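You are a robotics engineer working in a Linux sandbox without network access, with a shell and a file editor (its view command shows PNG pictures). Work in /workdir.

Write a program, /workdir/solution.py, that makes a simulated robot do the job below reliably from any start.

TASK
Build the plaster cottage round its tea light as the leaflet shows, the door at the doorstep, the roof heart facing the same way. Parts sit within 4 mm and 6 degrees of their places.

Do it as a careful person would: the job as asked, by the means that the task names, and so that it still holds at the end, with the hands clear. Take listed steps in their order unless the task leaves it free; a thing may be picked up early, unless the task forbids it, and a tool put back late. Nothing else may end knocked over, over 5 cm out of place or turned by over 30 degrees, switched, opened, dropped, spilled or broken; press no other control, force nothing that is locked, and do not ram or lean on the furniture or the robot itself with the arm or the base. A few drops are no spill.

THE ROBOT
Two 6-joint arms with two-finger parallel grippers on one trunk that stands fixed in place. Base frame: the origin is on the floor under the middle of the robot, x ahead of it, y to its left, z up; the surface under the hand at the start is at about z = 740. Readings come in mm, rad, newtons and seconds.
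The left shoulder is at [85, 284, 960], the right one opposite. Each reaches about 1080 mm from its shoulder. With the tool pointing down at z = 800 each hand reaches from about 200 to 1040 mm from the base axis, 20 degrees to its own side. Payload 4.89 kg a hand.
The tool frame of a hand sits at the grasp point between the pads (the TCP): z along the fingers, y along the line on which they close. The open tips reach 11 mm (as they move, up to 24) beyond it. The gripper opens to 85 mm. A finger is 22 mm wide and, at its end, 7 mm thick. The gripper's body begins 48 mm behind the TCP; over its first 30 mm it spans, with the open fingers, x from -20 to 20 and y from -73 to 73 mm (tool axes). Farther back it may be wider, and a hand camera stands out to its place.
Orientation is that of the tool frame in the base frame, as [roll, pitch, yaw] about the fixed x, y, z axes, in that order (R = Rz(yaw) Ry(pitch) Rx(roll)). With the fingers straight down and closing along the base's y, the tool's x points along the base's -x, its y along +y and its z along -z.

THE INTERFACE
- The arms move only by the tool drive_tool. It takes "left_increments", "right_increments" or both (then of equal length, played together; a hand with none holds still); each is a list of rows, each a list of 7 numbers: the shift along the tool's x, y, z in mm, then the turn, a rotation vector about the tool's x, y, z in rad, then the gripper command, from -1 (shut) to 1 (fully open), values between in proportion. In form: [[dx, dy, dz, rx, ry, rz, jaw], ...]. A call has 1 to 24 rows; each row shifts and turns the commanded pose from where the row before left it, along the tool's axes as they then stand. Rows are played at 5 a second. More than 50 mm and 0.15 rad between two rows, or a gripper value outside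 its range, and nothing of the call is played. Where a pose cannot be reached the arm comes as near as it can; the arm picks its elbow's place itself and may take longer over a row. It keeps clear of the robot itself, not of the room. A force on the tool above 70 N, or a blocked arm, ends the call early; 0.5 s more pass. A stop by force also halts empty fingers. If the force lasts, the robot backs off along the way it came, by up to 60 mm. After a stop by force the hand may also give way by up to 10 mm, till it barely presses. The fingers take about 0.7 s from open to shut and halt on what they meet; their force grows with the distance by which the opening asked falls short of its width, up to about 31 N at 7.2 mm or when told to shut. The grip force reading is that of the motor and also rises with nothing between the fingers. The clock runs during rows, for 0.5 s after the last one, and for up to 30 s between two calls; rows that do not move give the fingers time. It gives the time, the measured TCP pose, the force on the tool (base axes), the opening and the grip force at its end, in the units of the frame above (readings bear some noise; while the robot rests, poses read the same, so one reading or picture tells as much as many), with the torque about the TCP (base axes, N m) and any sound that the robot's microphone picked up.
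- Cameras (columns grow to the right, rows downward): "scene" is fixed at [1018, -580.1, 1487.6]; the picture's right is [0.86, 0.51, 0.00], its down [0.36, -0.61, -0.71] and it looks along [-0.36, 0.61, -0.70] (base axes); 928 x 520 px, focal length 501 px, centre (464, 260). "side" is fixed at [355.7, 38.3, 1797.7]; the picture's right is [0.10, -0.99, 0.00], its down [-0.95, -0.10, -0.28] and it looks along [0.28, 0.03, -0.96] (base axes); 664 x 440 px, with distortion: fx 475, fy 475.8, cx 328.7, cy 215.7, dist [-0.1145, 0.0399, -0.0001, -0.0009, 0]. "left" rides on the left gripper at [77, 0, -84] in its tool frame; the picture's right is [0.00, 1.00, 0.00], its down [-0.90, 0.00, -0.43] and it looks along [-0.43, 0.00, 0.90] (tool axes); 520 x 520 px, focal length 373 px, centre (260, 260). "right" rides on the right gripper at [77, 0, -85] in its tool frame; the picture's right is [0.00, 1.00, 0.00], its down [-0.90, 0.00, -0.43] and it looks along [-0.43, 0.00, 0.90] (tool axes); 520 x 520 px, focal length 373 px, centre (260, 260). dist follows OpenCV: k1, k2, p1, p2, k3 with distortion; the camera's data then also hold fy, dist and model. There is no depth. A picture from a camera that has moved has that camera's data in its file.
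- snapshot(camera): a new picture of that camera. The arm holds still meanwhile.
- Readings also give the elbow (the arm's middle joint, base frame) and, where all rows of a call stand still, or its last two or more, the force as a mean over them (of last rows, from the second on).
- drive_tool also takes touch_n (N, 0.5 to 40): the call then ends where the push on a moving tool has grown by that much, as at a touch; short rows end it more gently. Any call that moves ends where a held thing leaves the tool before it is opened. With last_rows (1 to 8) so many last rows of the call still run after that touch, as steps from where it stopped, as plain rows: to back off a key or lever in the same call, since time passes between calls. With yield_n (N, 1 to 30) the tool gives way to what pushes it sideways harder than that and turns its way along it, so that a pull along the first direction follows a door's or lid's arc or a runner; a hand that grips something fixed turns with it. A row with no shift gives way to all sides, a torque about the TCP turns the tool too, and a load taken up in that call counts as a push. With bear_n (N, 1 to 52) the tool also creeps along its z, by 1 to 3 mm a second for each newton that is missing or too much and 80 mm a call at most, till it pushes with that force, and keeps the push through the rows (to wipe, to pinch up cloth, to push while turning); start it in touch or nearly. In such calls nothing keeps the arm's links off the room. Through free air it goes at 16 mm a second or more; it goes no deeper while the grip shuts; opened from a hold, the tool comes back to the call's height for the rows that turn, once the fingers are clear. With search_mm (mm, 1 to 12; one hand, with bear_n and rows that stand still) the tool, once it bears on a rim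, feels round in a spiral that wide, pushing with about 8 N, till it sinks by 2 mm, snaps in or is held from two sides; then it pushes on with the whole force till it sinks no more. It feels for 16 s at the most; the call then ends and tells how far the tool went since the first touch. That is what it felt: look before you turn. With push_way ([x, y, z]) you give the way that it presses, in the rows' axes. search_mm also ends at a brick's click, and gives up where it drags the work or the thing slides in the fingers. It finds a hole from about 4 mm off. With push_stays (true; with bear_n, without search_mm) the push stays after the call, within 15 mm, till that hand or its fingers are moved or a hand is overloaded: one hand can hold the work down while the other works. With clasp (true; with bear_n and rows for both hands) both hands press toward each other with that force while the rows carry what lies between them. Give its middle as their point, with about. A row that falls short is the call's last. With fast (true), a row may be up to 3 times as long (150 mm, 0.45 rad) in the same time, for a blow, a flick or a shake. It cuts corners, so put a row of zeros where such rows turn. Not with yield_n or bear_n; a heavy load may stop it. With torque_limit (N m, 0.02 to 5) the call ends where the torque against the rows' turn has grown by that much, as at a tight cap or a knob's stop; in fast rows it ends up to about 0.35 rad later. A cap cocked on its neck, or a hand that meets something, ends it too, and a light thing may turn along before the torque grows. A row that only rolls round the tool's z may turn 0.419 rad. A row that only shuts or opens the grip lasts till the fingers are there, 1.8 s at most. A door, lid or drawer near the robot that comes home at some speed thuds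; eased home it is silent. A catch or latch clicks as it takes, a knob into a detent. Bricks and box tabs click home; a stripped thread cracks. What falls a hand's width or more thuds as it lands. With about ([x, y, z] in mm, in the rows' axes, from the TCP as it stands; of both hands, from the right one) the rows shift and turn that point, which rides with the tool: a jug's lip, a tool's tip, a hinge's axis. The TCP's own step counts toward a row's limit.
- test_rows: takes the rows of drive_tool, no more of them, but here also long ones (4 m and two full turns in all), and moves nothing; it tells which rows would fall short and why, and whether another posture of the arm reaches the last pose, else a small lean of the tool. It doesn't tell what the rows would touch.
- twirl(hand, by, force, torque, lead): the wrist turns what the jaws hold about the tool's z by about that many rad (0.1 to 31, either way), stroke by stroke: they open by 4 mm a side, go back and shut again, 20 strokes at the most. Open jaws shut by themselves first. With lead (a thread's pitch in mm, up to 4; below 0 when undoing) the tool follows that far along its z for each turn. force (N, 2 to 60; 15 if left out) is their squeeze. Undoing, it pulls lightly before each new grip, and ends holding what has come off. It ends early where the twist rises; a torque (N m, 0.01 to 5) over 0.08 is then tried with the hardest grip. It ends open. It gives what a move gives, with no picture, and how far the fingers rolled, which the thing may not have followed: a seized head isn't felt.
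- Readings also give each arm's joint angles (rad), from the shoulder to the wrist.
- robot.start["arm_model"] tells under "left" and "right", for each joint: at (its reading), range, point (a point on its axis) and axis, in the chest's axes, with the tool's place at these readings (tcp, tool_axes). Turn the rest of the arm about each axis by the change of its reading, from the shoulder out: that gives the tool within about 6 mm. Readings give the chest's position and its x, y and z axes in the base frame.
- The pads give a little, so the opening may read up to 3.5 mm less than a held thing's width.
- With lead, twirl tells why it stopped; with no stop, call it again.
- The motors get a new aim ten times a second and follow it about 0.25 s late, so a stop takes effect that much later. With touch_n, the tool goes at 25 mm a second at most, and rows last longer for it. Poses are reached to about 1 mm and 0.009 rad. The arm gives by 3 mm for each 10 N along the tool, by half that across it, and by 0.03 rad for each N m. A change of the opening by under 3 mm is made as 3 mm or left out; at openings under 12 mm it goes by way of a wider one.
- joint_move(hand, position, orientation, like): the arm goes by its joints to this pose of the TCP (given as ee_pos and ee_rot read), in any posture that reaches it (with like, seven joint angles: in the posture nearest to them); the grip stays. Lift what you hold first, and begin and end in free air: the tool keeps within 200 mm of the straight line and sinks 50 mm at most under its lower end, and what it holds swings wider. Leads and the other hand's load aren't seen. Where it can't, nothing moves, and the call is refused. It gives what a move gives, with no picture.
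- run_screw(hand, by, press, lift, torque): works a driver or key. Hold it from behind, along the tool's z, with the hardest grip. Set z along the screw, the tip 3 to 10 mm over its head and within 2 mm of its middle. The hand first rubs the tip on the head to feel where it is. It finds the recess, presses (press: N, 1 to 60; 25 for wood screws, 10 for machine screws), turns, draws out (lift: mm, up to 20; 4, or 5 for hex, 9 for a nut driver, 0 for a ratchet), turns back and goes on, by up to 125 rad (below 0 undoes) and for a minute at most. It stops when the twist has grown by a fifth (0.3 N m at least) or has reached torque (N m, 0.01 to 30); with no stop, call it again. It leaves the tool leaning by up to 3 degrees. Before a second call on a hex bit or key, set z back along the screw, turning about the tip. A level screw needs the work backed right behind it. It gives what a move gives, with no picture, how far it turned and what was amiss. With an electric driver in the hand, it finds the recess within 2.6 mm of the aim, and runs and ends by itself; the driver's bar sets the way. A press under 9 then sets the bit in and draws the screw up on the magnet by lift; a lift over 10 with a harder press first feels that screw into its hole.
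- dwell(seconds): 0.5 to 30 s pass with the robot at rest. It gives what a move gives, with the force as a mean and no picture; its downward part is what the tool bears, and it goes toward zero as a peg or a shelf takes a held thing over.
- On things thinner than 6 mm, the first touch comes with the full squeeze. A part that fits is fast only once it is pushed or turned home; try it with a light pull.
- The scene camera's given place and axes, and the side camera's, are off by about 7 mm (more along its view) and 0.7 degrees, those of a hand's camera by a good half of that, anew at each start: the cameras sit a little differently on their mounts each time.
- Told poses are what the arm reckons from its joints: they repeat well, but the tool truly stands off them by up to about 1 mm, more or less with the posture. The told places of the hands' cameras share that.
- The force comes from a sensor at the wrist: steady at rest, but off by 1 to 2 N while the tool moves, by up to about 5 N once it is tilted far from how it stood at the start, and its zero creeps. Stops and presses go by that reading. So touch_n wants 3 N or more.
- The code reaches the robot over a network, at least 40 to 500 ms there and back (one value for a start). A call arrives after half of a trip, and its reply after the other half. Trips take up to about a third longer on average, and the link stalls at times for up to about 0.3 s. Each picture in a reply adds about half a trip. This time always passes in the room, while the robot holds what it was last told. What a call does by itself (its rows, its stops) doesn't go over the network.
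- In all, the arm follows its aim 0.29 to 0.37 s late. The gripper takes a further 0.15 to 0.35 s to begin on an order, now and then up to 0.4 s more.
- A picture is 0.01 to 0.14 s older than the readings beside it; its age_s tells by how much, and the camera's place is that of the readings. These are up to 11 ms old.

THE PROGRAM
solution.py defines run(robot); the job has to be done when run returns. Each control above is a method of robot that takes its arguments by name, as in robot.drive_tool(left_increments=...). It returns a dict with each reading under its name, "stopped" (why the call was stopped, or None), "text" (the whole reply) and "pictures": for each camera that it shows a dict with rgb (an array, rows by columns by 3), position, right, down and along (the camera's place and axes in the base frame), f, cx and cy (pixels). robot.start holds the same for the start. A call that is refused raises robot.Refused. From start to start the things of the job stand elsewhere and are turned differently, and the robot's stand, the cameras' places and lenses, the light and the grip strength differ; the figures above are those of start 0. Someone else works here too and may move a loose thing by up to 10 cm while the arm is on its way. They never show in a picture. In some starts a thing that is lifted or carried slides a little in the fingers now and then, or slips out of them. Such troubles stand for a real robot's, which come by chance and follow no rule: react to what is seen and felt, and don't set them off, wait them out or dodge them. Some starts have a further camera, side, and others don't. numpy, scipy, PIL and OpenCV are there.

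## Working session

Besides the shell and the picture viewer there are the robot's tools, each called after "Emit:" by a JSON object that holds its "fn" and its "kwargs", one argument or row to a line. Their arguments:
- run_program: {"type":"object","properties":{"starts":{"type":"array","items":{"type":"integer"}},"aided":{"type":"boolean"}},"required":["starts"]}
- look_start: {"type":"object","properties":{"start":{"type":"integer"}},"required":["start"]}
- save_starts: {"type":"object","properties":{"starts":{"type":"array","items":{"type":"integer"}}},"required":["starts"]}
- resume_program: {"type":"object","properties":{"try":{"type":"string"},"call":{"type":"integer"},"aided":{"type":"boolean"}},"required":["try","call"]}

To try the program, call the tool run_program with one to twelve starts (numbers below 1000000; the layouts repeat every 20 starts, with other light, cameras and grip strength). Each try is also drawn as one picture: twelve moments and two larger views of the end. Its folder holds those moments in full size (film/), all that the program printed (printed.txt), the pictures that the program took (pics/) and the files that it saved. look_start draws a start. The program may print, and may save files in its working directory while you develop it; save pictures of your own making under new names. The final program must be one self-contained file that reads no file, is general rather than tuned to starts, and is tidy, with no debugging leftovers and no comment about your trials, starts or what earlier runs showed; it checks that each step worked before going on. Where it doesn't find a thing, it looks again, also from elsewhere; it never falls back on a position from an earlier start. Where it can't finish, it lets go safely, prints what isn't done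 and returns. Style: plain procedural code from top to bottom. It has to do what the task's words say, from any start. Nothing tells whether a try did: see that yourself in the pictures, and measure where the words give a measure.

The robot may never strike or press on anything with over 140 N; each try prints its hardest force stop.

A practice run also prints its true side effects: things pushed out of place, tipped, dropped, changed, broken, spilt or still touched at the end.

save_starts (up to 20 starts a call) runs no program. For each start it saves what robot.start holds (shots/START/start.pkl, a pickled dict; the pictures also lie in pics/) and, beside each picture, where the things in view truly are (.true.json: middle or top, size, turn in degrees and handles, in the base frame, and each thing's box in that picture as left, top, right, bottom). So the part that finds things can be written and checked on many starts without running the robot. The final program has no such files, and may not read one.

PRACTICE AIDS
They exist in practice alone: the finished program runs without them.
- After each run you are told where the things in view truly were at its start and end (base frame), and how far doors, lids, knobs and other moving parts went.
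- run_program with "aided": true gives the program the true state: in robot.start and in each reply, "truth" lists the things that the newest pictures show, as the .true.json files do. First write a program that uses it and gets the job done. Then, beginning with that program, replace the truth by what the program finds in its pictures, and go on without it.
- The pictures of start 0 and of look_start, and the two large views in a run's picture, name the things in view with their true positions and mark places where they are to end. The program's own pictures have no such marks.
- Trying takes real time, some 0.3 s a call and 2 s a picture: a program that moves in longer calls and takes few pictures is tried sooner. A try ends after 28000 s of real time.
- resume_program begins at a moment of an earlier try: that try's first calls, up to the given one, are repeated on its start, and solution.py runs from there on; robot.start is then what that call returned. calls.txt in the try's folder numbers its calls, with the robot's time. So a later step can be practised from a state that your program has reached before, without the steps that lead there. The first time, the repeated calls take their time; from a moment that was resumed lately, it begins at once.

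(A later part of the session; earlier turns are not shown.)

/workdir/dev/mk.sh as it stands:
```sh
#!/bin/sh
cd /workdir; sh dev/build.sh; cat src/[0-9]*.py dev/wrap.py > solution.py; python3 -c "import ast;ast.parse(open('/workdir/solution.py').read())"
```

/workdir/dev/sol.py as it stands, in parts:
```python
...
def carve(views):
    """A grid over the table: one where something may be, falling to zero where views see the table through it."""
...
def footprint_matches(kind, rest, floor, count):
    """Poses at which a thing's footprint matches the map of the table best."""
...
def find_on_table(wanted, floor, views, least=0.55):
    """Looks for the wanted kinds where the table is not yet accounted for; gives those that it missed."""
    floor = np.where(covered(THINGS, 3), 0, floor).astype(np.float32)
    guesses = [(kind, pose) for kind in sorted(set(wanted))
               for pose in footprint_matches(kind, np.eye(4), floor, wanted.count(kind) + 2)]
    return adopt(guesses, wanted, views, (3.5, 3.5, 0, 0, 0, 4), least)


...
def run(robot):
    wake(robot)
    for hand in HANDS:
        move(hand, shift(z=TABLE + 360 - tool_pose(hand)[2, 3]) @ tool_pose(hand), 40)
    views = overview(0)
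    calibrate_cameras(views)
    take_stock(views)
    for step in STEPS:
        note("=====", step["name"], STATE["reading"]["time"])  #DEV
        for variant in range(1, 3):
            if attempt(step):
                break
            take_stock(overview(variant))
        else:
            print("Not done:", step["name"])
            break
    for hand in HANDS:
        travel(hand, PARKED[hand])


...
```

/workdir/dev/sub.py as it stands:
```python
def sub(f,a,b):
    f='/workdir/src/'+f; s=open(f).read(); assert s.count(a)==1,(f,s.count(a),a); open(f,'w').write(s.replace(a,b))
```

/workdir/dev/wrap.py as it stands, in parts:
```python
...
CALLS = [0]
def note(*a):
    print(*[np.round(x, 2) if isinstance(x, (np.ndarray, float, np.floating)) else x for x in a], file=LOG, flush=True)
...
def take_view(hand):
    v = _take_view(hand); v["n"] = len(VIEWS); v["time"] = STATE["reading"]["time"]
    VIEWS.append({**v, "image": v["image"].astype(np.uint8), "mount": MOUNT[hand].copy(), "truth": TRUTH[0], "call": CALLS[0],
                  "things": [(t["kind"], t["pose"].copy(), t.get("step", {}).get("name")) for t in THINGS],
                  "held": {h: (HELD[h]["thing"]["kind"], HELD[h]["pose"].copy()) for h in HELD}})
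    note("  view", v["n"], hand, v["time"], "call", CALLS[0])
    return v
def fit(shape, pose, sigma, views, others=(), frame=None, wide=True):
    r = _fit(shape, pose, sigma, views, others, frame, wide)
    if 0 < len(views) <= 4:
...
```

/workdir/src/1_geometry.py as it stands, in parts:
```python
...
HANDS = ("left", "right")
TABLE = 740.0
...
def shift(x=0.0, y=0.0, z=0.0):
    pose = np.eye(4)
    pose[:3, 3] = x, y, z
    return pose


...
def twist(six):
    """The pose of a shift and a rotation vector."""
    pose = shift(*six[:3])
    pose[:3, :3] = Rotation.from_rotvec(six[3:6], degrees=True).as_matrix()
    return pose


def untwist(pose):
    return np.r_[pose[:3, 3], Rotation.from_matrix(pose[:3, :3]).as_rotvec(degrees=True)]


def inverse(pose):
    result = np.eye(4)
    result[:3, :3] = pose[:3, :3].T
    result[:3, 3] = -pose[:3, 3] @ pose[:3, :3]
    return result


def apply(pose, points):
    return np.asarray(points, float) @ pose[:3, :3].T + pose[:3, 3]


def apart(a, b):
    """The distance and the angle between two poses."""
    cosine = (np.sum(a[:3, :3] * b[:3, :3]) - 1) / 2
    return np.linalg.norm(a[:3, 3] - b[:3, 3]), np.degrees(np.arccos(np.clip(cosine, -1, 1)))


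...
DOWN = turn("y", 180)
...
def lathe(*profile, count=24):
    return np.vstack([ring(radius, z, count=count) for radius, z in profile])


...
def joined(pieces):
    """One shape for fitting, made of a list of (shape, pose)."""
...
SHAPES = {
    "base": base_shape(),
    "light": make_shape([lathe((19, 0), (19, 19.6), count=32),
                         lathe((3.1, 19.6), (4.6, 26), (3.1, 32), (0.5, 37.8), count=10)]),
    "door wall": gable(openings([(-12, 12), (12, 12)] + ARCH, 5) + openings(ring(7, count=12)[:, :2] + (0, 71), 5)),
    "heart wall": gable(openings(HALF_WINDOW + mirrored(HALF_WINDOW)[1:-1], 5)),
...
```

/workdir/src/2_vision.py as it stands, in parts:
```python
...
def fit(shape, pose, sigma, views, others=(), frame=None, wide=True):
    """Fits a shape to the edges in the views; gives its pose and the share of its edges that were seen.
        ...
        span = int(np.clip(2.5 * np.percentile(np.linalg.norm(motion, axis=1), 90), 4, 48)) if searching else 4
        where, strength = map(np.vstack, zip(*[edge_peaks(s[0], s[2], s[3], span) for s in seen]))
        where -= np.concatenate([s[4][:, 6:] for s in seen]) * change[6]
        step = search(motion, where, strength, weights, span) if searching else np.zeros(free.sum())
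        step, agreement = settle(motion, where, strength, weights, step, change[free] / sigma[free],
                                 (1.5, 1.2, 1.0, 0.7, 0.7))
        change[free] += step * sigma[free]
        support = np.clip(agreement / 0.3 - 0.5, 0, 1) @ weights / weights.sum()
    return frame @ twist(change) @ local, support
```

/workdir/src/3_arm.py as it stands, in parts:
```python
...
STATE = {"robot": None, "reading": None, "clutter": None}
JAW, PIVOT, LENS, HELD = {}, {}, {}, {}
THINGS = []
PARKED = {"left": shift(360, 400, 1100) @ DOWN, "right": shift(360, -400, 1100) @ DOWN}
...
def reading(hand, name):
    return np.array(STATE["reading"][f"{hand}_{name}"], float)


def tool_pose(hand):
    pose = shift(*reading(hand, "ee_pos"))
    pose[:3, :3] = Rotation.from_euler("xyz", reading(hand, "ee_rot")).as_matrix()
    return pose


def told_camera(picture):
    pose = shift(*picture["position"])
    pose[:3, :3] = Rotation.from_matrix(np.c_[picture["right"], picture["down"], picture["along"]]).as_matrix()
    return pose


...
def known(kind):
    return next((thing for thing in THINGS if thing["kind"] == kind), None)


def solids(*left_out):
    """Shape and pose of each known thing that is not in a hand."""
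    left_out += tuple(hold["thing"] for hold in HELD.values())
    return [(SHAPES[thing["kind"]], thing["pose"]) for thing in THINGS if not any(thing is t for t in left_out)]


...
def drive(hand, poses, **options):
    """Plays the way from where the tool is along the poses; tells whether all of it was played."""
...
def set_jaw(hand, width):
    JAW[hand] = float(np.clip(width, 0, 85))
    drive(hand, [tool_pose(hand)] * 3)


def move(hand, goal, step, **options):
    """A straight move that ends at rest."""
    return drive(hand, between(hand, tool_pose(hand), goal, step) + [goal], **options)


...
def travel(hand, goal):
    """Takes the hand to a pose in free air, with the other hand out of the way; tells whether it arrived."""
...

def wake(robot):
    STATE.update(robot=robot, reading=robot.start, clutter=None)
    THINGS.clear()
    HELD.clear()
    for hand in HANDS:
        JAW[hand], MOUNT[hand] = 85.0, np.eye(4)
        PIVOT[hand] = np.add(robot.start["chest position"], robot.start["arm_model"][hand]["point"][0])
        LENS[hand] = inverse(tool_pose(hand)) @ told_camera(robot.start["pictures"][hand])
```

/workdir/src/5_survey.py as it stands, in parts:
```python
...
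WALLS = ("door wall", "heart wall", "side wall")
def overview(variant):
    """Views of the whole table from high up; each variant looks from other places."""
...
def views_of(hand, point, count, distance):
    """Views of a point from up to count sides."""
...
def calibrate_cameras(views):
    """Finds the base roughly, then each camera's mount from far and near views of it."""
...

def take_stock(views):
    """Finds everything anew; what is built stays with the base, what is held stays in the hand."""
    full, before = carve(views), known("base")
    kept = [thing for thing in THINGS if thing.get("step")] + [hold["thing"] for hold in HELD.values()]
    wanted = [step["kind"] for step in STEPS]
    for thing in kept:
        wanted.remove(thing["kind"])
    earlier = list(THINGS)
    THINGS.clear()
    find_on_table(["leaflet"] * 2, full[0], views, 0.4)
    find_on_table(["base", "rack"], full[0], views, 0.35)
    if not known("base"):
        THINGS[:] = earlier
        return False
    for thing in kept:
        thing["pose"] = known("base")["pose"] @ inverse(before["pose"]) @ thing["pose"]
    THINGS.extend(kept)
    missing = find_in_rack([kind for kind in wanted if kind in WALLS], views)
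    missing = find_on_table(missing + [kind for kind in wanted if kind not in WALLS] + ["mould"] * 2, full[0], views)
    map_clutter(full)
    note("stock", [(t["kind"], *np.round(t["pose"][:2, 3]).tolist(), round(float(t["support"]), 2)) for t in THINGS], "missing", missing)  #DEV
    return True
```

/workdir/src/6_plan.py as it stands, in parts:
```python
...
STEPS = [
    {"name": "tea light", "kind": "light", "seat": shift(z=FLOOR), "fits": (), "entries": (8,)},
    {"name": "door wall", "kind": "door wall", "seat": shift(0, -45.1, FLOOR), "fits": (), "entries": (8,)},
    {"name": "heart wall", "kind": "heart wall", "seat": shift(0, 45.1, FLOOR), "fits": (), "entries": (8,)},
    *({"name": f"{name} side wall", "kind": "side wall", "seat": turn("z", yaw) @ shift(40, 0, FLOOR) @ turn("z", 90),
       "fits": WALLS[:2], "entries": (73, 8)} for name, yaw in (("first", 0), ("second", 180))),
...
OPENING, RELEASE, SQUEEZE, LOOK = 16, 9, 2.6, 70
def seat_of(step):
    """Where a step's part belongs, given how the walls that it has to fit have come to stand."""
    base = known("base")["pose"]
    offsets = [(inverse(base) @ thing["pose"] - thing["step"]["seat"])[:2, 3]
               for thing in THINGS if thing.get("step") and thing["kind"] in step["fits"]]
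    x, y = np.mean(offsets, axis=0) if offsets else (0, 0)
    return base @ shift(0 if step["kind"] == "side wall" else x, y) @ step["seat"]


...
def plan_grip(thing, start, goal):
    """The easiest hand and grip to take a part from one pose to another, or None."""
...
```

View /workdir/dev/m.png

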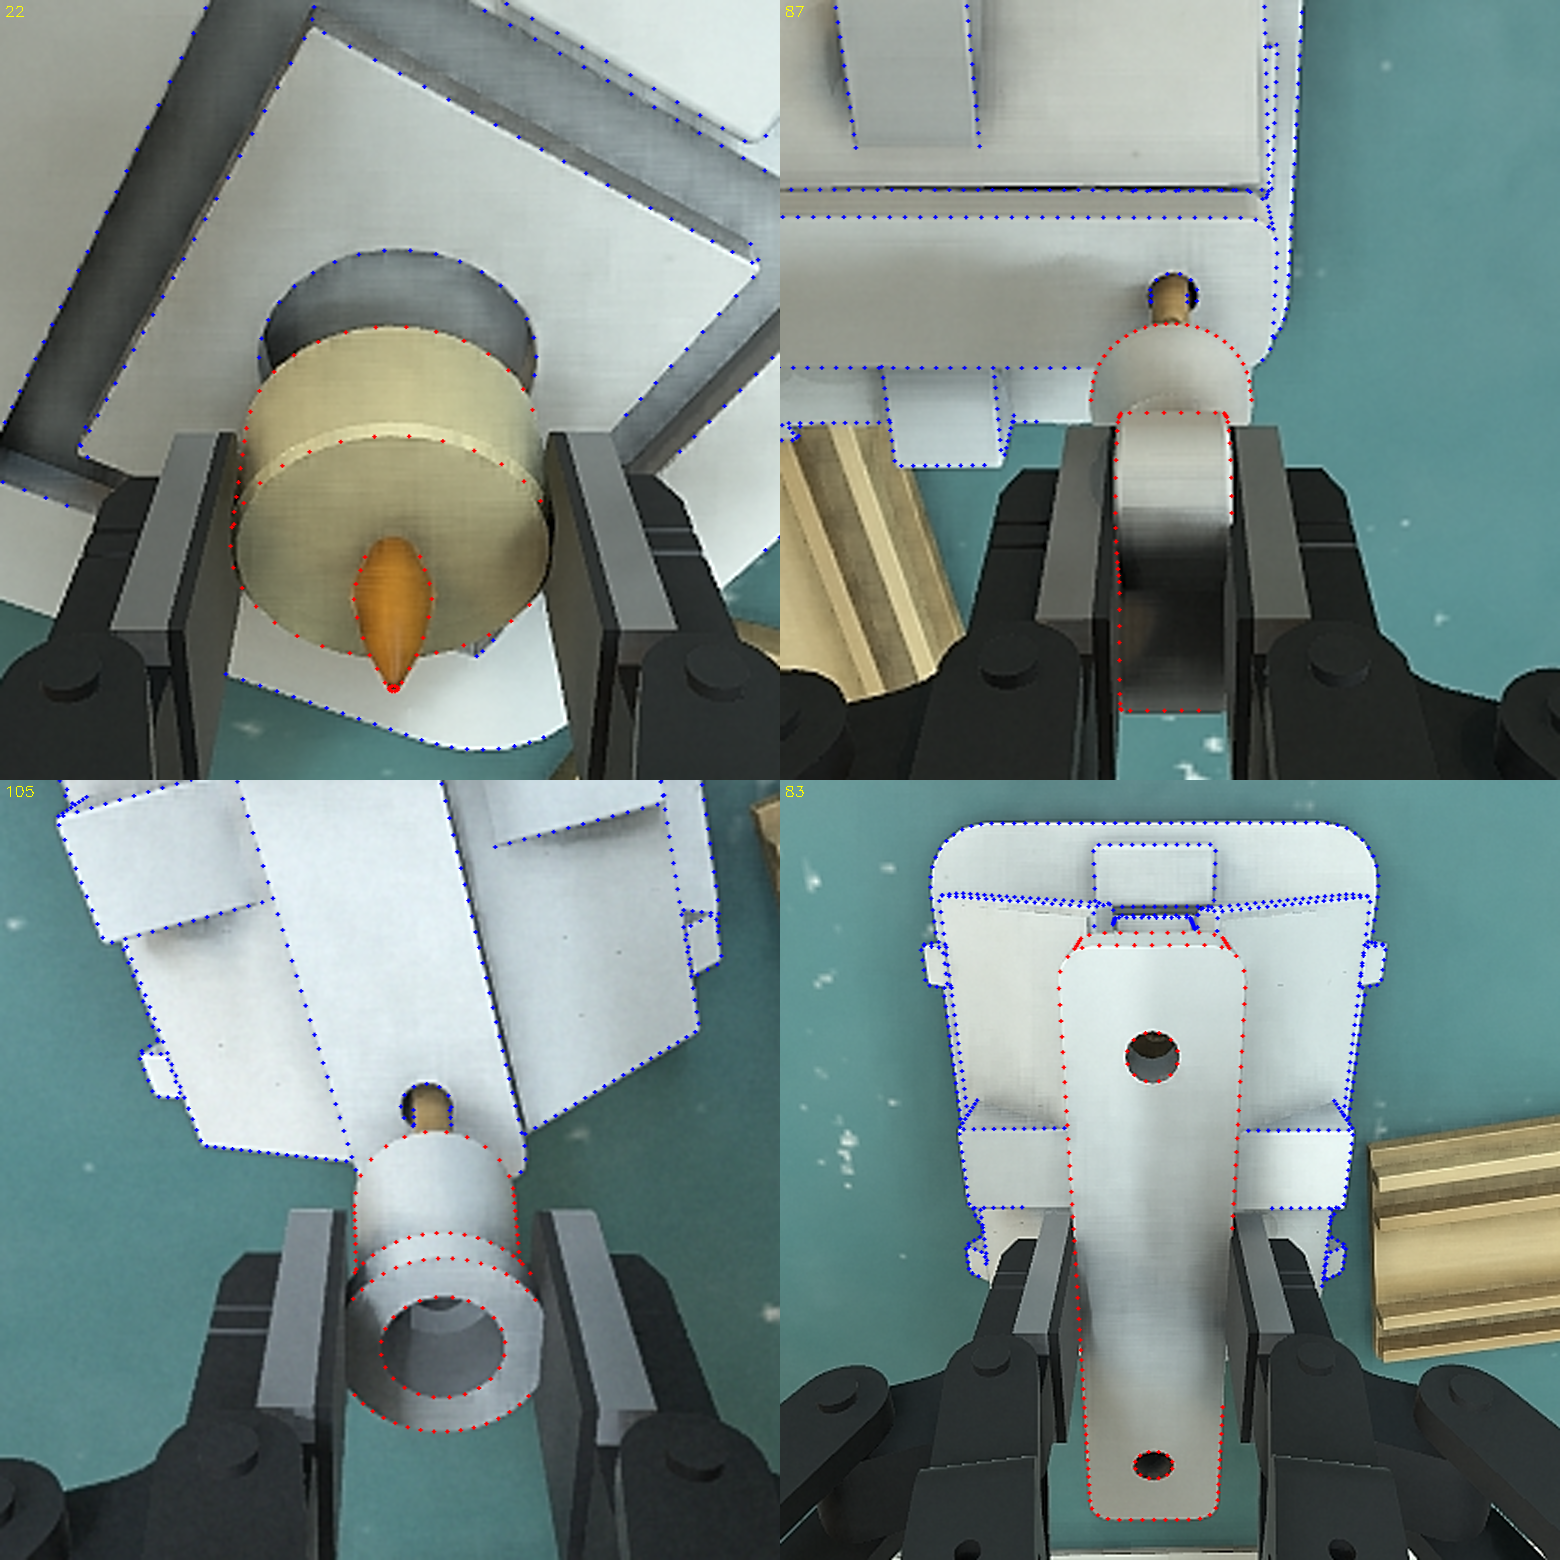

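```bash
cd /workdir/dev; python3 - <<'E'
from sub import sub
sub('1_geometry.py','lathe((19, 0), (19, 19.6), count=32),','lathe((19, 0), (19, 19), (18, 20), count=32),')
sub('1_geometry.py','lathe((3.1, 19.6), (4.6, 26)','lathe((3.1, 20), (4.6, 26)')
sub('2_vision.py','    return frame @ twist(change) @ local, support','    return twist(untwist(frame @ twist(change) @ local)), support')
sub('3_arm.py','''def wake(robot):
''','''def wake(robot):
    """Raises both hands to a safe height and notes how the arms and their cameras are laid out."""
''')
sub('3_arm.py','''        LENS[hand] = inverse(tool_pose(hand)) @ told_camera(robot.start["pictures"][hand])
''','''        move(hand, shift(z=TABLE + 360 - tool_pose(hand)[2, 3]) @ tool_pose(hand), 40)
        LENS[hand] = inverse(tool_pose(hand)) @ told_camera(robot.snapshot(camera=hand)["pictures"][hand])
''')
sub('6_plan.py','''    base = known("base")["pose"]
    offsets''','''    if "spot" in step:
        return step["spot"]
    base = known("base")["pose"]
    offsets''')
E
cat > ../src/7_handle.py <<'E'


# ---------------------------------------------------------------- picking and placing

NUDGES = [(0, 0), (0, 0), (0, 0.9), (0, -0.9), (0.9, 0), (-0.9, 0), (1, 1), (-1, -1), (1, -1), (-1, 1),
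          (0, 1.8), (0, -1.8), (1.8, 0), (-1.8, 0)]
AS_GRIPPED, AFTER_SLIDE = (0.4, 0.4, 0, 0.15, 0, 0.25), (2.5, 0.3, 2.5, 0.15, 3, 0.25)


def holds(hand):
    """Whether the fingers are still held apart by the part."""
    return hand in HELD and 0.7 < reading(hand, "gripper_width") - JAW[hand] < SQUEEZE + 2.5


def held_pose(hand):
    return tool_pose(hand) @ HELD[hand]["pose"]


def steer(hand, goal, points, tolerance):
    """Brings points that ride with the tool above their places; the arm's aim comes in steps, so it retries."""
    centre = shift(*np.mean(points, axis=0))
    for tries in range(8):
        errors = apply(goal, points) - apply(tool_pose(hand), points)
        note("steer", np.abs(errors[:, :2]).max())  #DEV
        if np.abs(errors / (1, 1, 3)).max() < tolerance + 0.04 * tries:
            break
        if tries % 2:
            aim = shift(*errors.mean(0)) @ tool_pose(hand)
        else:
            aim = goal @ centre @ twist(0.3 * np.sin(tries * np.array([0, 0, 0, 1, 2.2, 0]))) @ inverse(centre)
        if not move(hand, aim, 5, touch_n=6):
            return False
    return True


def lift(hand, height):
    return move(hand, shift(z=height) @ tool_pose(hand), 8)


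def measure_held(hand, view):
    """Finds how the part sits in the fingers; tells whether it was seen there.

    Depth and pitch stay as they were at the grip until a picture shows that the part has slid.
    """
    hold = HELD[hand]
    shape, pose, pads = SHAPES[hold["thing"]["kind"]], view["tool"] @ hold["pose"], view["tool"] @ shift(z=12)
    _, staying = fit(shape, pose, AS_GRIPPED, [view], solids(), pads, wide=False)
    moved, sliding = fit(shape, pose, AFTER_SLIDE, [view], solids(), pads)
    if sliding > staying + 0.06:
        hold.update(views=[], slid=True)
        pose = moved
    hold["views"].append(view)
    views = [{**earlier, "camera": view["camera"], "tool": view["tool"]} for earlier in hold["views"][-3:]]
    pose, _ = fit(shape, pose, AFTER_SLIDE if hold["slid"] else AS_GRIPPED, views, solids(), pads, hold["slid"])
    note("held", staying, sliding, "SLID" * hold["slid"], untwist(inverse(view["tool"] @ hold["first"]) @ pose), reading(hand, "gripper_width"))  #DEV
    if sliding < 0.55:
        return False
    hold["pose"] = inverse(view["tool"]) @ pose
    return True


def let_go(hand):
    """Opens the fingers a little, draws the hand up and opens it fully."""
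    hold = HELD.pop(hand)
    hold["thing"]["pose"] = tool_pose(hand) @ hold["pose"]
    set_jaw(hand, hold["grasp"]["width"] + RELEASE)
    lift(hand, LOOK)
    set_jaw(hand, 85)


def pick(thing, grasp):
    """Looks at a part, grips it and lifts it; tells whether it is in the hand."""
    hand, shape = grasp["hand"], SHAPES[thing["kind"]]
    thing["pose"] = grasp["source"]
    if not travel(hand, shift(z=LOOK) @ thing["pose"] @ grasp["pose"]):
        return False
    pose, support = fit(shape, thing["pose"], (3, 3, 0, 0, 0, 3), [take_view(hand)], solids(thing))
    note("pick", thing["kind"], hand, support, untwist(inverse(thing["pose"]) @ pose))  #DEV
    if support < 0.6:
        return False
    thing["pose"], goal = pose, pose @ grasp["pose"]
    JAW[hand] = grasp["width"] + OPENING
    drive(hand, [shift(z=LOOK - 10) @ goal] * 4)
    if not steer(hand, goal, [(0, 0, 15)], 0.6):
        lift(hand, LOOK)
        set_jaw(hand, 85)
        return False
    set_jaw(hand, grasp["width"] - SQUEEZE)
    centred = twist(untwist(inverse(tool_pose(hand)) @ goal) * (1, 0, 1, 0, 1, 0)) @ inverse(grasp["pose"])
    HELD[hand] = {"thing": thing, "grasp": grasp, "pose": centred, "views": [], "slid": False}
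    HELD[hand]["first"] = centred  #DEV
    note("gripped", reading(hand, "gripper_width"), reading(hand, "finger_force"), reading(hand, "force"), untwist(grasp["pose"] @ DOWN))  #DEV
    if not (holds(hand) and measure_held(hand, take_view(hand))):
        let_go(hand)
        return False
    lift(hand, 35)
    return True


def lower(hand, bottom, entry):
    """Lowers the held part, slowly where it enters, till it meets something; gives its height over the bottom."""
    def height():
        return held_pose(hand)[2, 3] - bottom

    def descend(level, step, touch):
        return move(hand, shift(z=level - height()) @ tool_pose(hand), step, touch_n=touch)

    if descend(entry - 3.5, 0.7, 4):
        descend(-4, 1.5, 4)
    if 2 < height() < entry - 3:
        descend(-4, 1, 7)
    return height()


def insert(hand, step, likeness):
    """Brings the held part over its seat and eases it home; tells whether it got there."""
    hold, shape = HELD[hand], SHAPES[step["kind"]]
    foot, tolerance = shape["corners"][shape["corners"][:, 2] < 1], 0.3 if step["kind"] in WALLS else 0.45

    def tool_at(height, nudge=(0, 0)):
        return shift(z=height) @ seat_of(step) @ shift(*nudge) @ likeness @ inverse(hold["pose"])

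    def measure(part_in_sight):
        view = take_view(hand)
        return (holds(hand) and (not part_in_sight or measure_held(hand, view))
                and ("spot" in step or measure_cottage([view], [(shape, held_pose(hand))])))

    top = step["entries"][0]
    if not (holds(hand) and travel(hand, tool_at(top + 18)) and measure(True)):
        return False
    for entry in step["entries"]:
        for nudge in NUDGES:
            move(hand, tool_at(entry + 3.5, nudge), 3, touch_n=5)
            if not measure(entry == top):
                return False
            steer(hand, tool_at(entry + 3, nudge), apply(hold["pose"], foot), tolerance)
            depth = 0 if entry == step["entries"][-1] else entry - 8
            height = lower(hand, seat_of(step)[2, 3] + depth, entry - depth)
            note("lowered", nudge, height, reading(hand, "force"), reading(hand, "torque"), untwist(inverse(seat_of(step) @ likeness) @ held_pose(hand)))  #DEV
            if not holds(hand):
                return False
            if height < 3.5:
                break
            lift(hand, entry - depth + 4 - height)
        else:
            return False
    return True


def put_back(hand):
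    """Sets the held part down where it came from; if it has left the fingers, just opens them."""
    hold = HELD[hand]
    if holds(hand):
        lift(hand, 75 if hold["thing"]["kind"] == "side wall" else 30)
        spot = {"kind": hold["thing"]["kind"], "spot": hold["grasp"]["source"], "entries": (10,)}
        insert(hand, spot, np.eye(4))
    let_go(hand)


def inspect(hand, thing, step):
    """Looks whether a part that was let go sits in its place, from more sides if need be."""
    shape, views = SHAPES[thing["kind"]], [take_view(hand)]
    for sigma in ((1.5, 1.5, 0, 0, 0, 2), (3, 3, 3, 4, 4, 4)):
        views = views or views_of(hand, apply(thing["pose"], shape["middle"]), 3, 120)
        if measure_cottage(views, [(shape, thing["pose"])]):
            seat = seat_of(step)
            pose, support = fit(shape, seat, sigma, views, solids(thing), seat @ shift(*shape["middle"]))
            distance, angle = apart(seat @ shift(*shape["middle"]), pose @ shift(*shape["middle"]))
            note("inspect", step["name"], support, untwist(inverse(seat) @ pose))  #DEV
            if support > 0.6 and distance < 3 and angle < 4:
                thing.update(pose=pose, step=step)
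                return True
        views = []
    return False


def attempt(step):
    """One try at a step: takes a fitting part to its seat and checks it there."""
    plans = [(plan_grip(thing, thing["pose"], seat_of(step)), thing)
             for thing in THINGS if thing["kind"] == step["kind"] and not thing.get("step")]
    plans = [plan for plan in plans if plan[0]]
    if not plans:
        return False
    grasp, thing = min(plans, key=lambda plan: plan[0]["cost"])
    hand = grasp["hand"]
    if not pick(thing, grasp):
        return False
    if not insert(hand, step, grasp["likeness"]):
        note("!! insert failed", reading(hand, "gripper_width"), tool_pose(hand)[:3, 3])  #DEV
        put_back(hand)
        return False
    let_go(hand)
    return inspect(hand, thing, step)


def run(robot):
    wake(robot)
    views = overview(0)
    calibrate_cameras(views)
    take_stock(views)
    for step in STEPS:
        note("=====", step["name"], STATE["reading"]["time"])  #DEV
        for variant in range(1, 4):
            if attempt(step):
                break
            take_stock(overview(variant))
        else:
            print("Not done:", step["name"])
            break
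    for hand in HANDS:
        travel(hand, PARKED[hand])
E
python3 - <<'E'
from sub import sub
sub('5_survey.py','''def take_stock(views):
    """Finds everything anew; what is built stays with the base, what is held stays in the hand."""
    full, before = carve(views), known("base")
    kept = [thing for thing in THINGS if thing.get("step")] + [hold["thing"] for hold in HELD.values()]
    wanted = [step["kind"] for step in STEPS]
    for thing in kept:
        wanted.remove(thing["kind"])
    earlier = list(THINGS)
    THINGS.clear()
    find_on_table(["leaflet"] * 2, full[0], views, 0.4)
    find_on_table(["base", "rack"], full[0], views, 0.35)
    if not known("base"):
        THINGS[:] = earlier
        return False
    for thing in kept:
        thing["pose"] = known("base")["pose"] @ inverse(before["pose"]) @ thing["pose"]
    THINGS.extend(kept)
    missing''','''def cottage():
    """The base and all that is built on it."""
    return [known("base")] + [thing for thing in THINGS if thing.get("step")]


def measure_cottage(views, others=(), start=None):
    """Finds the cottage near where it was, or near another start; tells whether it was seen there."""
    pieces = cottage()
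    seats = [inverse(pieces[0]["pose"]) @ thing["pose"] for thing in pieces]
    start = pieces[0]["pose"] if start is None else start
    whole = joined([(SHAPES[thing["kind"]], seat) for thing, seat in zip(pieces, seats)])
    pose, support = fit(whole, shift(z=TABLE - start[2, 3]) @ start, (2, 2, 0.5, 0, 0, 1), views,
                        solids(*pieces) + list(others))
    note("cottage", support, untwist(inverse(start) @ pose), pose[2, 3])  #DEV
    if support > 0.5:
        for thing, seat in zip(pieces, seats):
            thing["pose"] = twist(untwist(pose @ seat))
    return support > 0.5


def take_stock(views):
    """Finds everything anew; tells whether the cottage was seen."""
    full, wanted = carve(views), [step["kind"] for step in STEPS]
    THINGS[:] = cottage()
    for thing in THINGS[1:]:
        wanted.remove(thing["kind"])
    elsewhere = footprint_matches("base", np.eye(4), full[0], 3)
    if not any(measure_cottage(views, start=start) for start in [None] + elsewhere):
        return False
    find_on_table(["leaflet"] * 2, full[0], views, 0.4)
    find_on_table(["rack"], full[0], views, 0.35)
    missing''')
sub('5_survey.py','''for t in THINGS], "missing", missing)''','''for t in THINGS if not t.get("step")]); note("missing", missing)''')
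E
python3 - <<'E'
s=open('/workdir/dev/wrap.py').read()
s=s.replace('''    note("  view", v["n"], hand, v["time"], "call", CALLS[0])
''','''    note("  view", v["n"], hand, v["time"], "call", CALLS[0])
    d = untwist(inverse(tool_pose(hand)) @ v["tool"])
    if np.abs(d[:3]).max() > 0.35 or np.abs(d[3:]).max() > 0.15: note("!! LENS", d)
''')
open('/workdir/dev/wrap.py','w').write(s)
E
cd ..; sh dev/mk.sh
```

```text
(no output)
```

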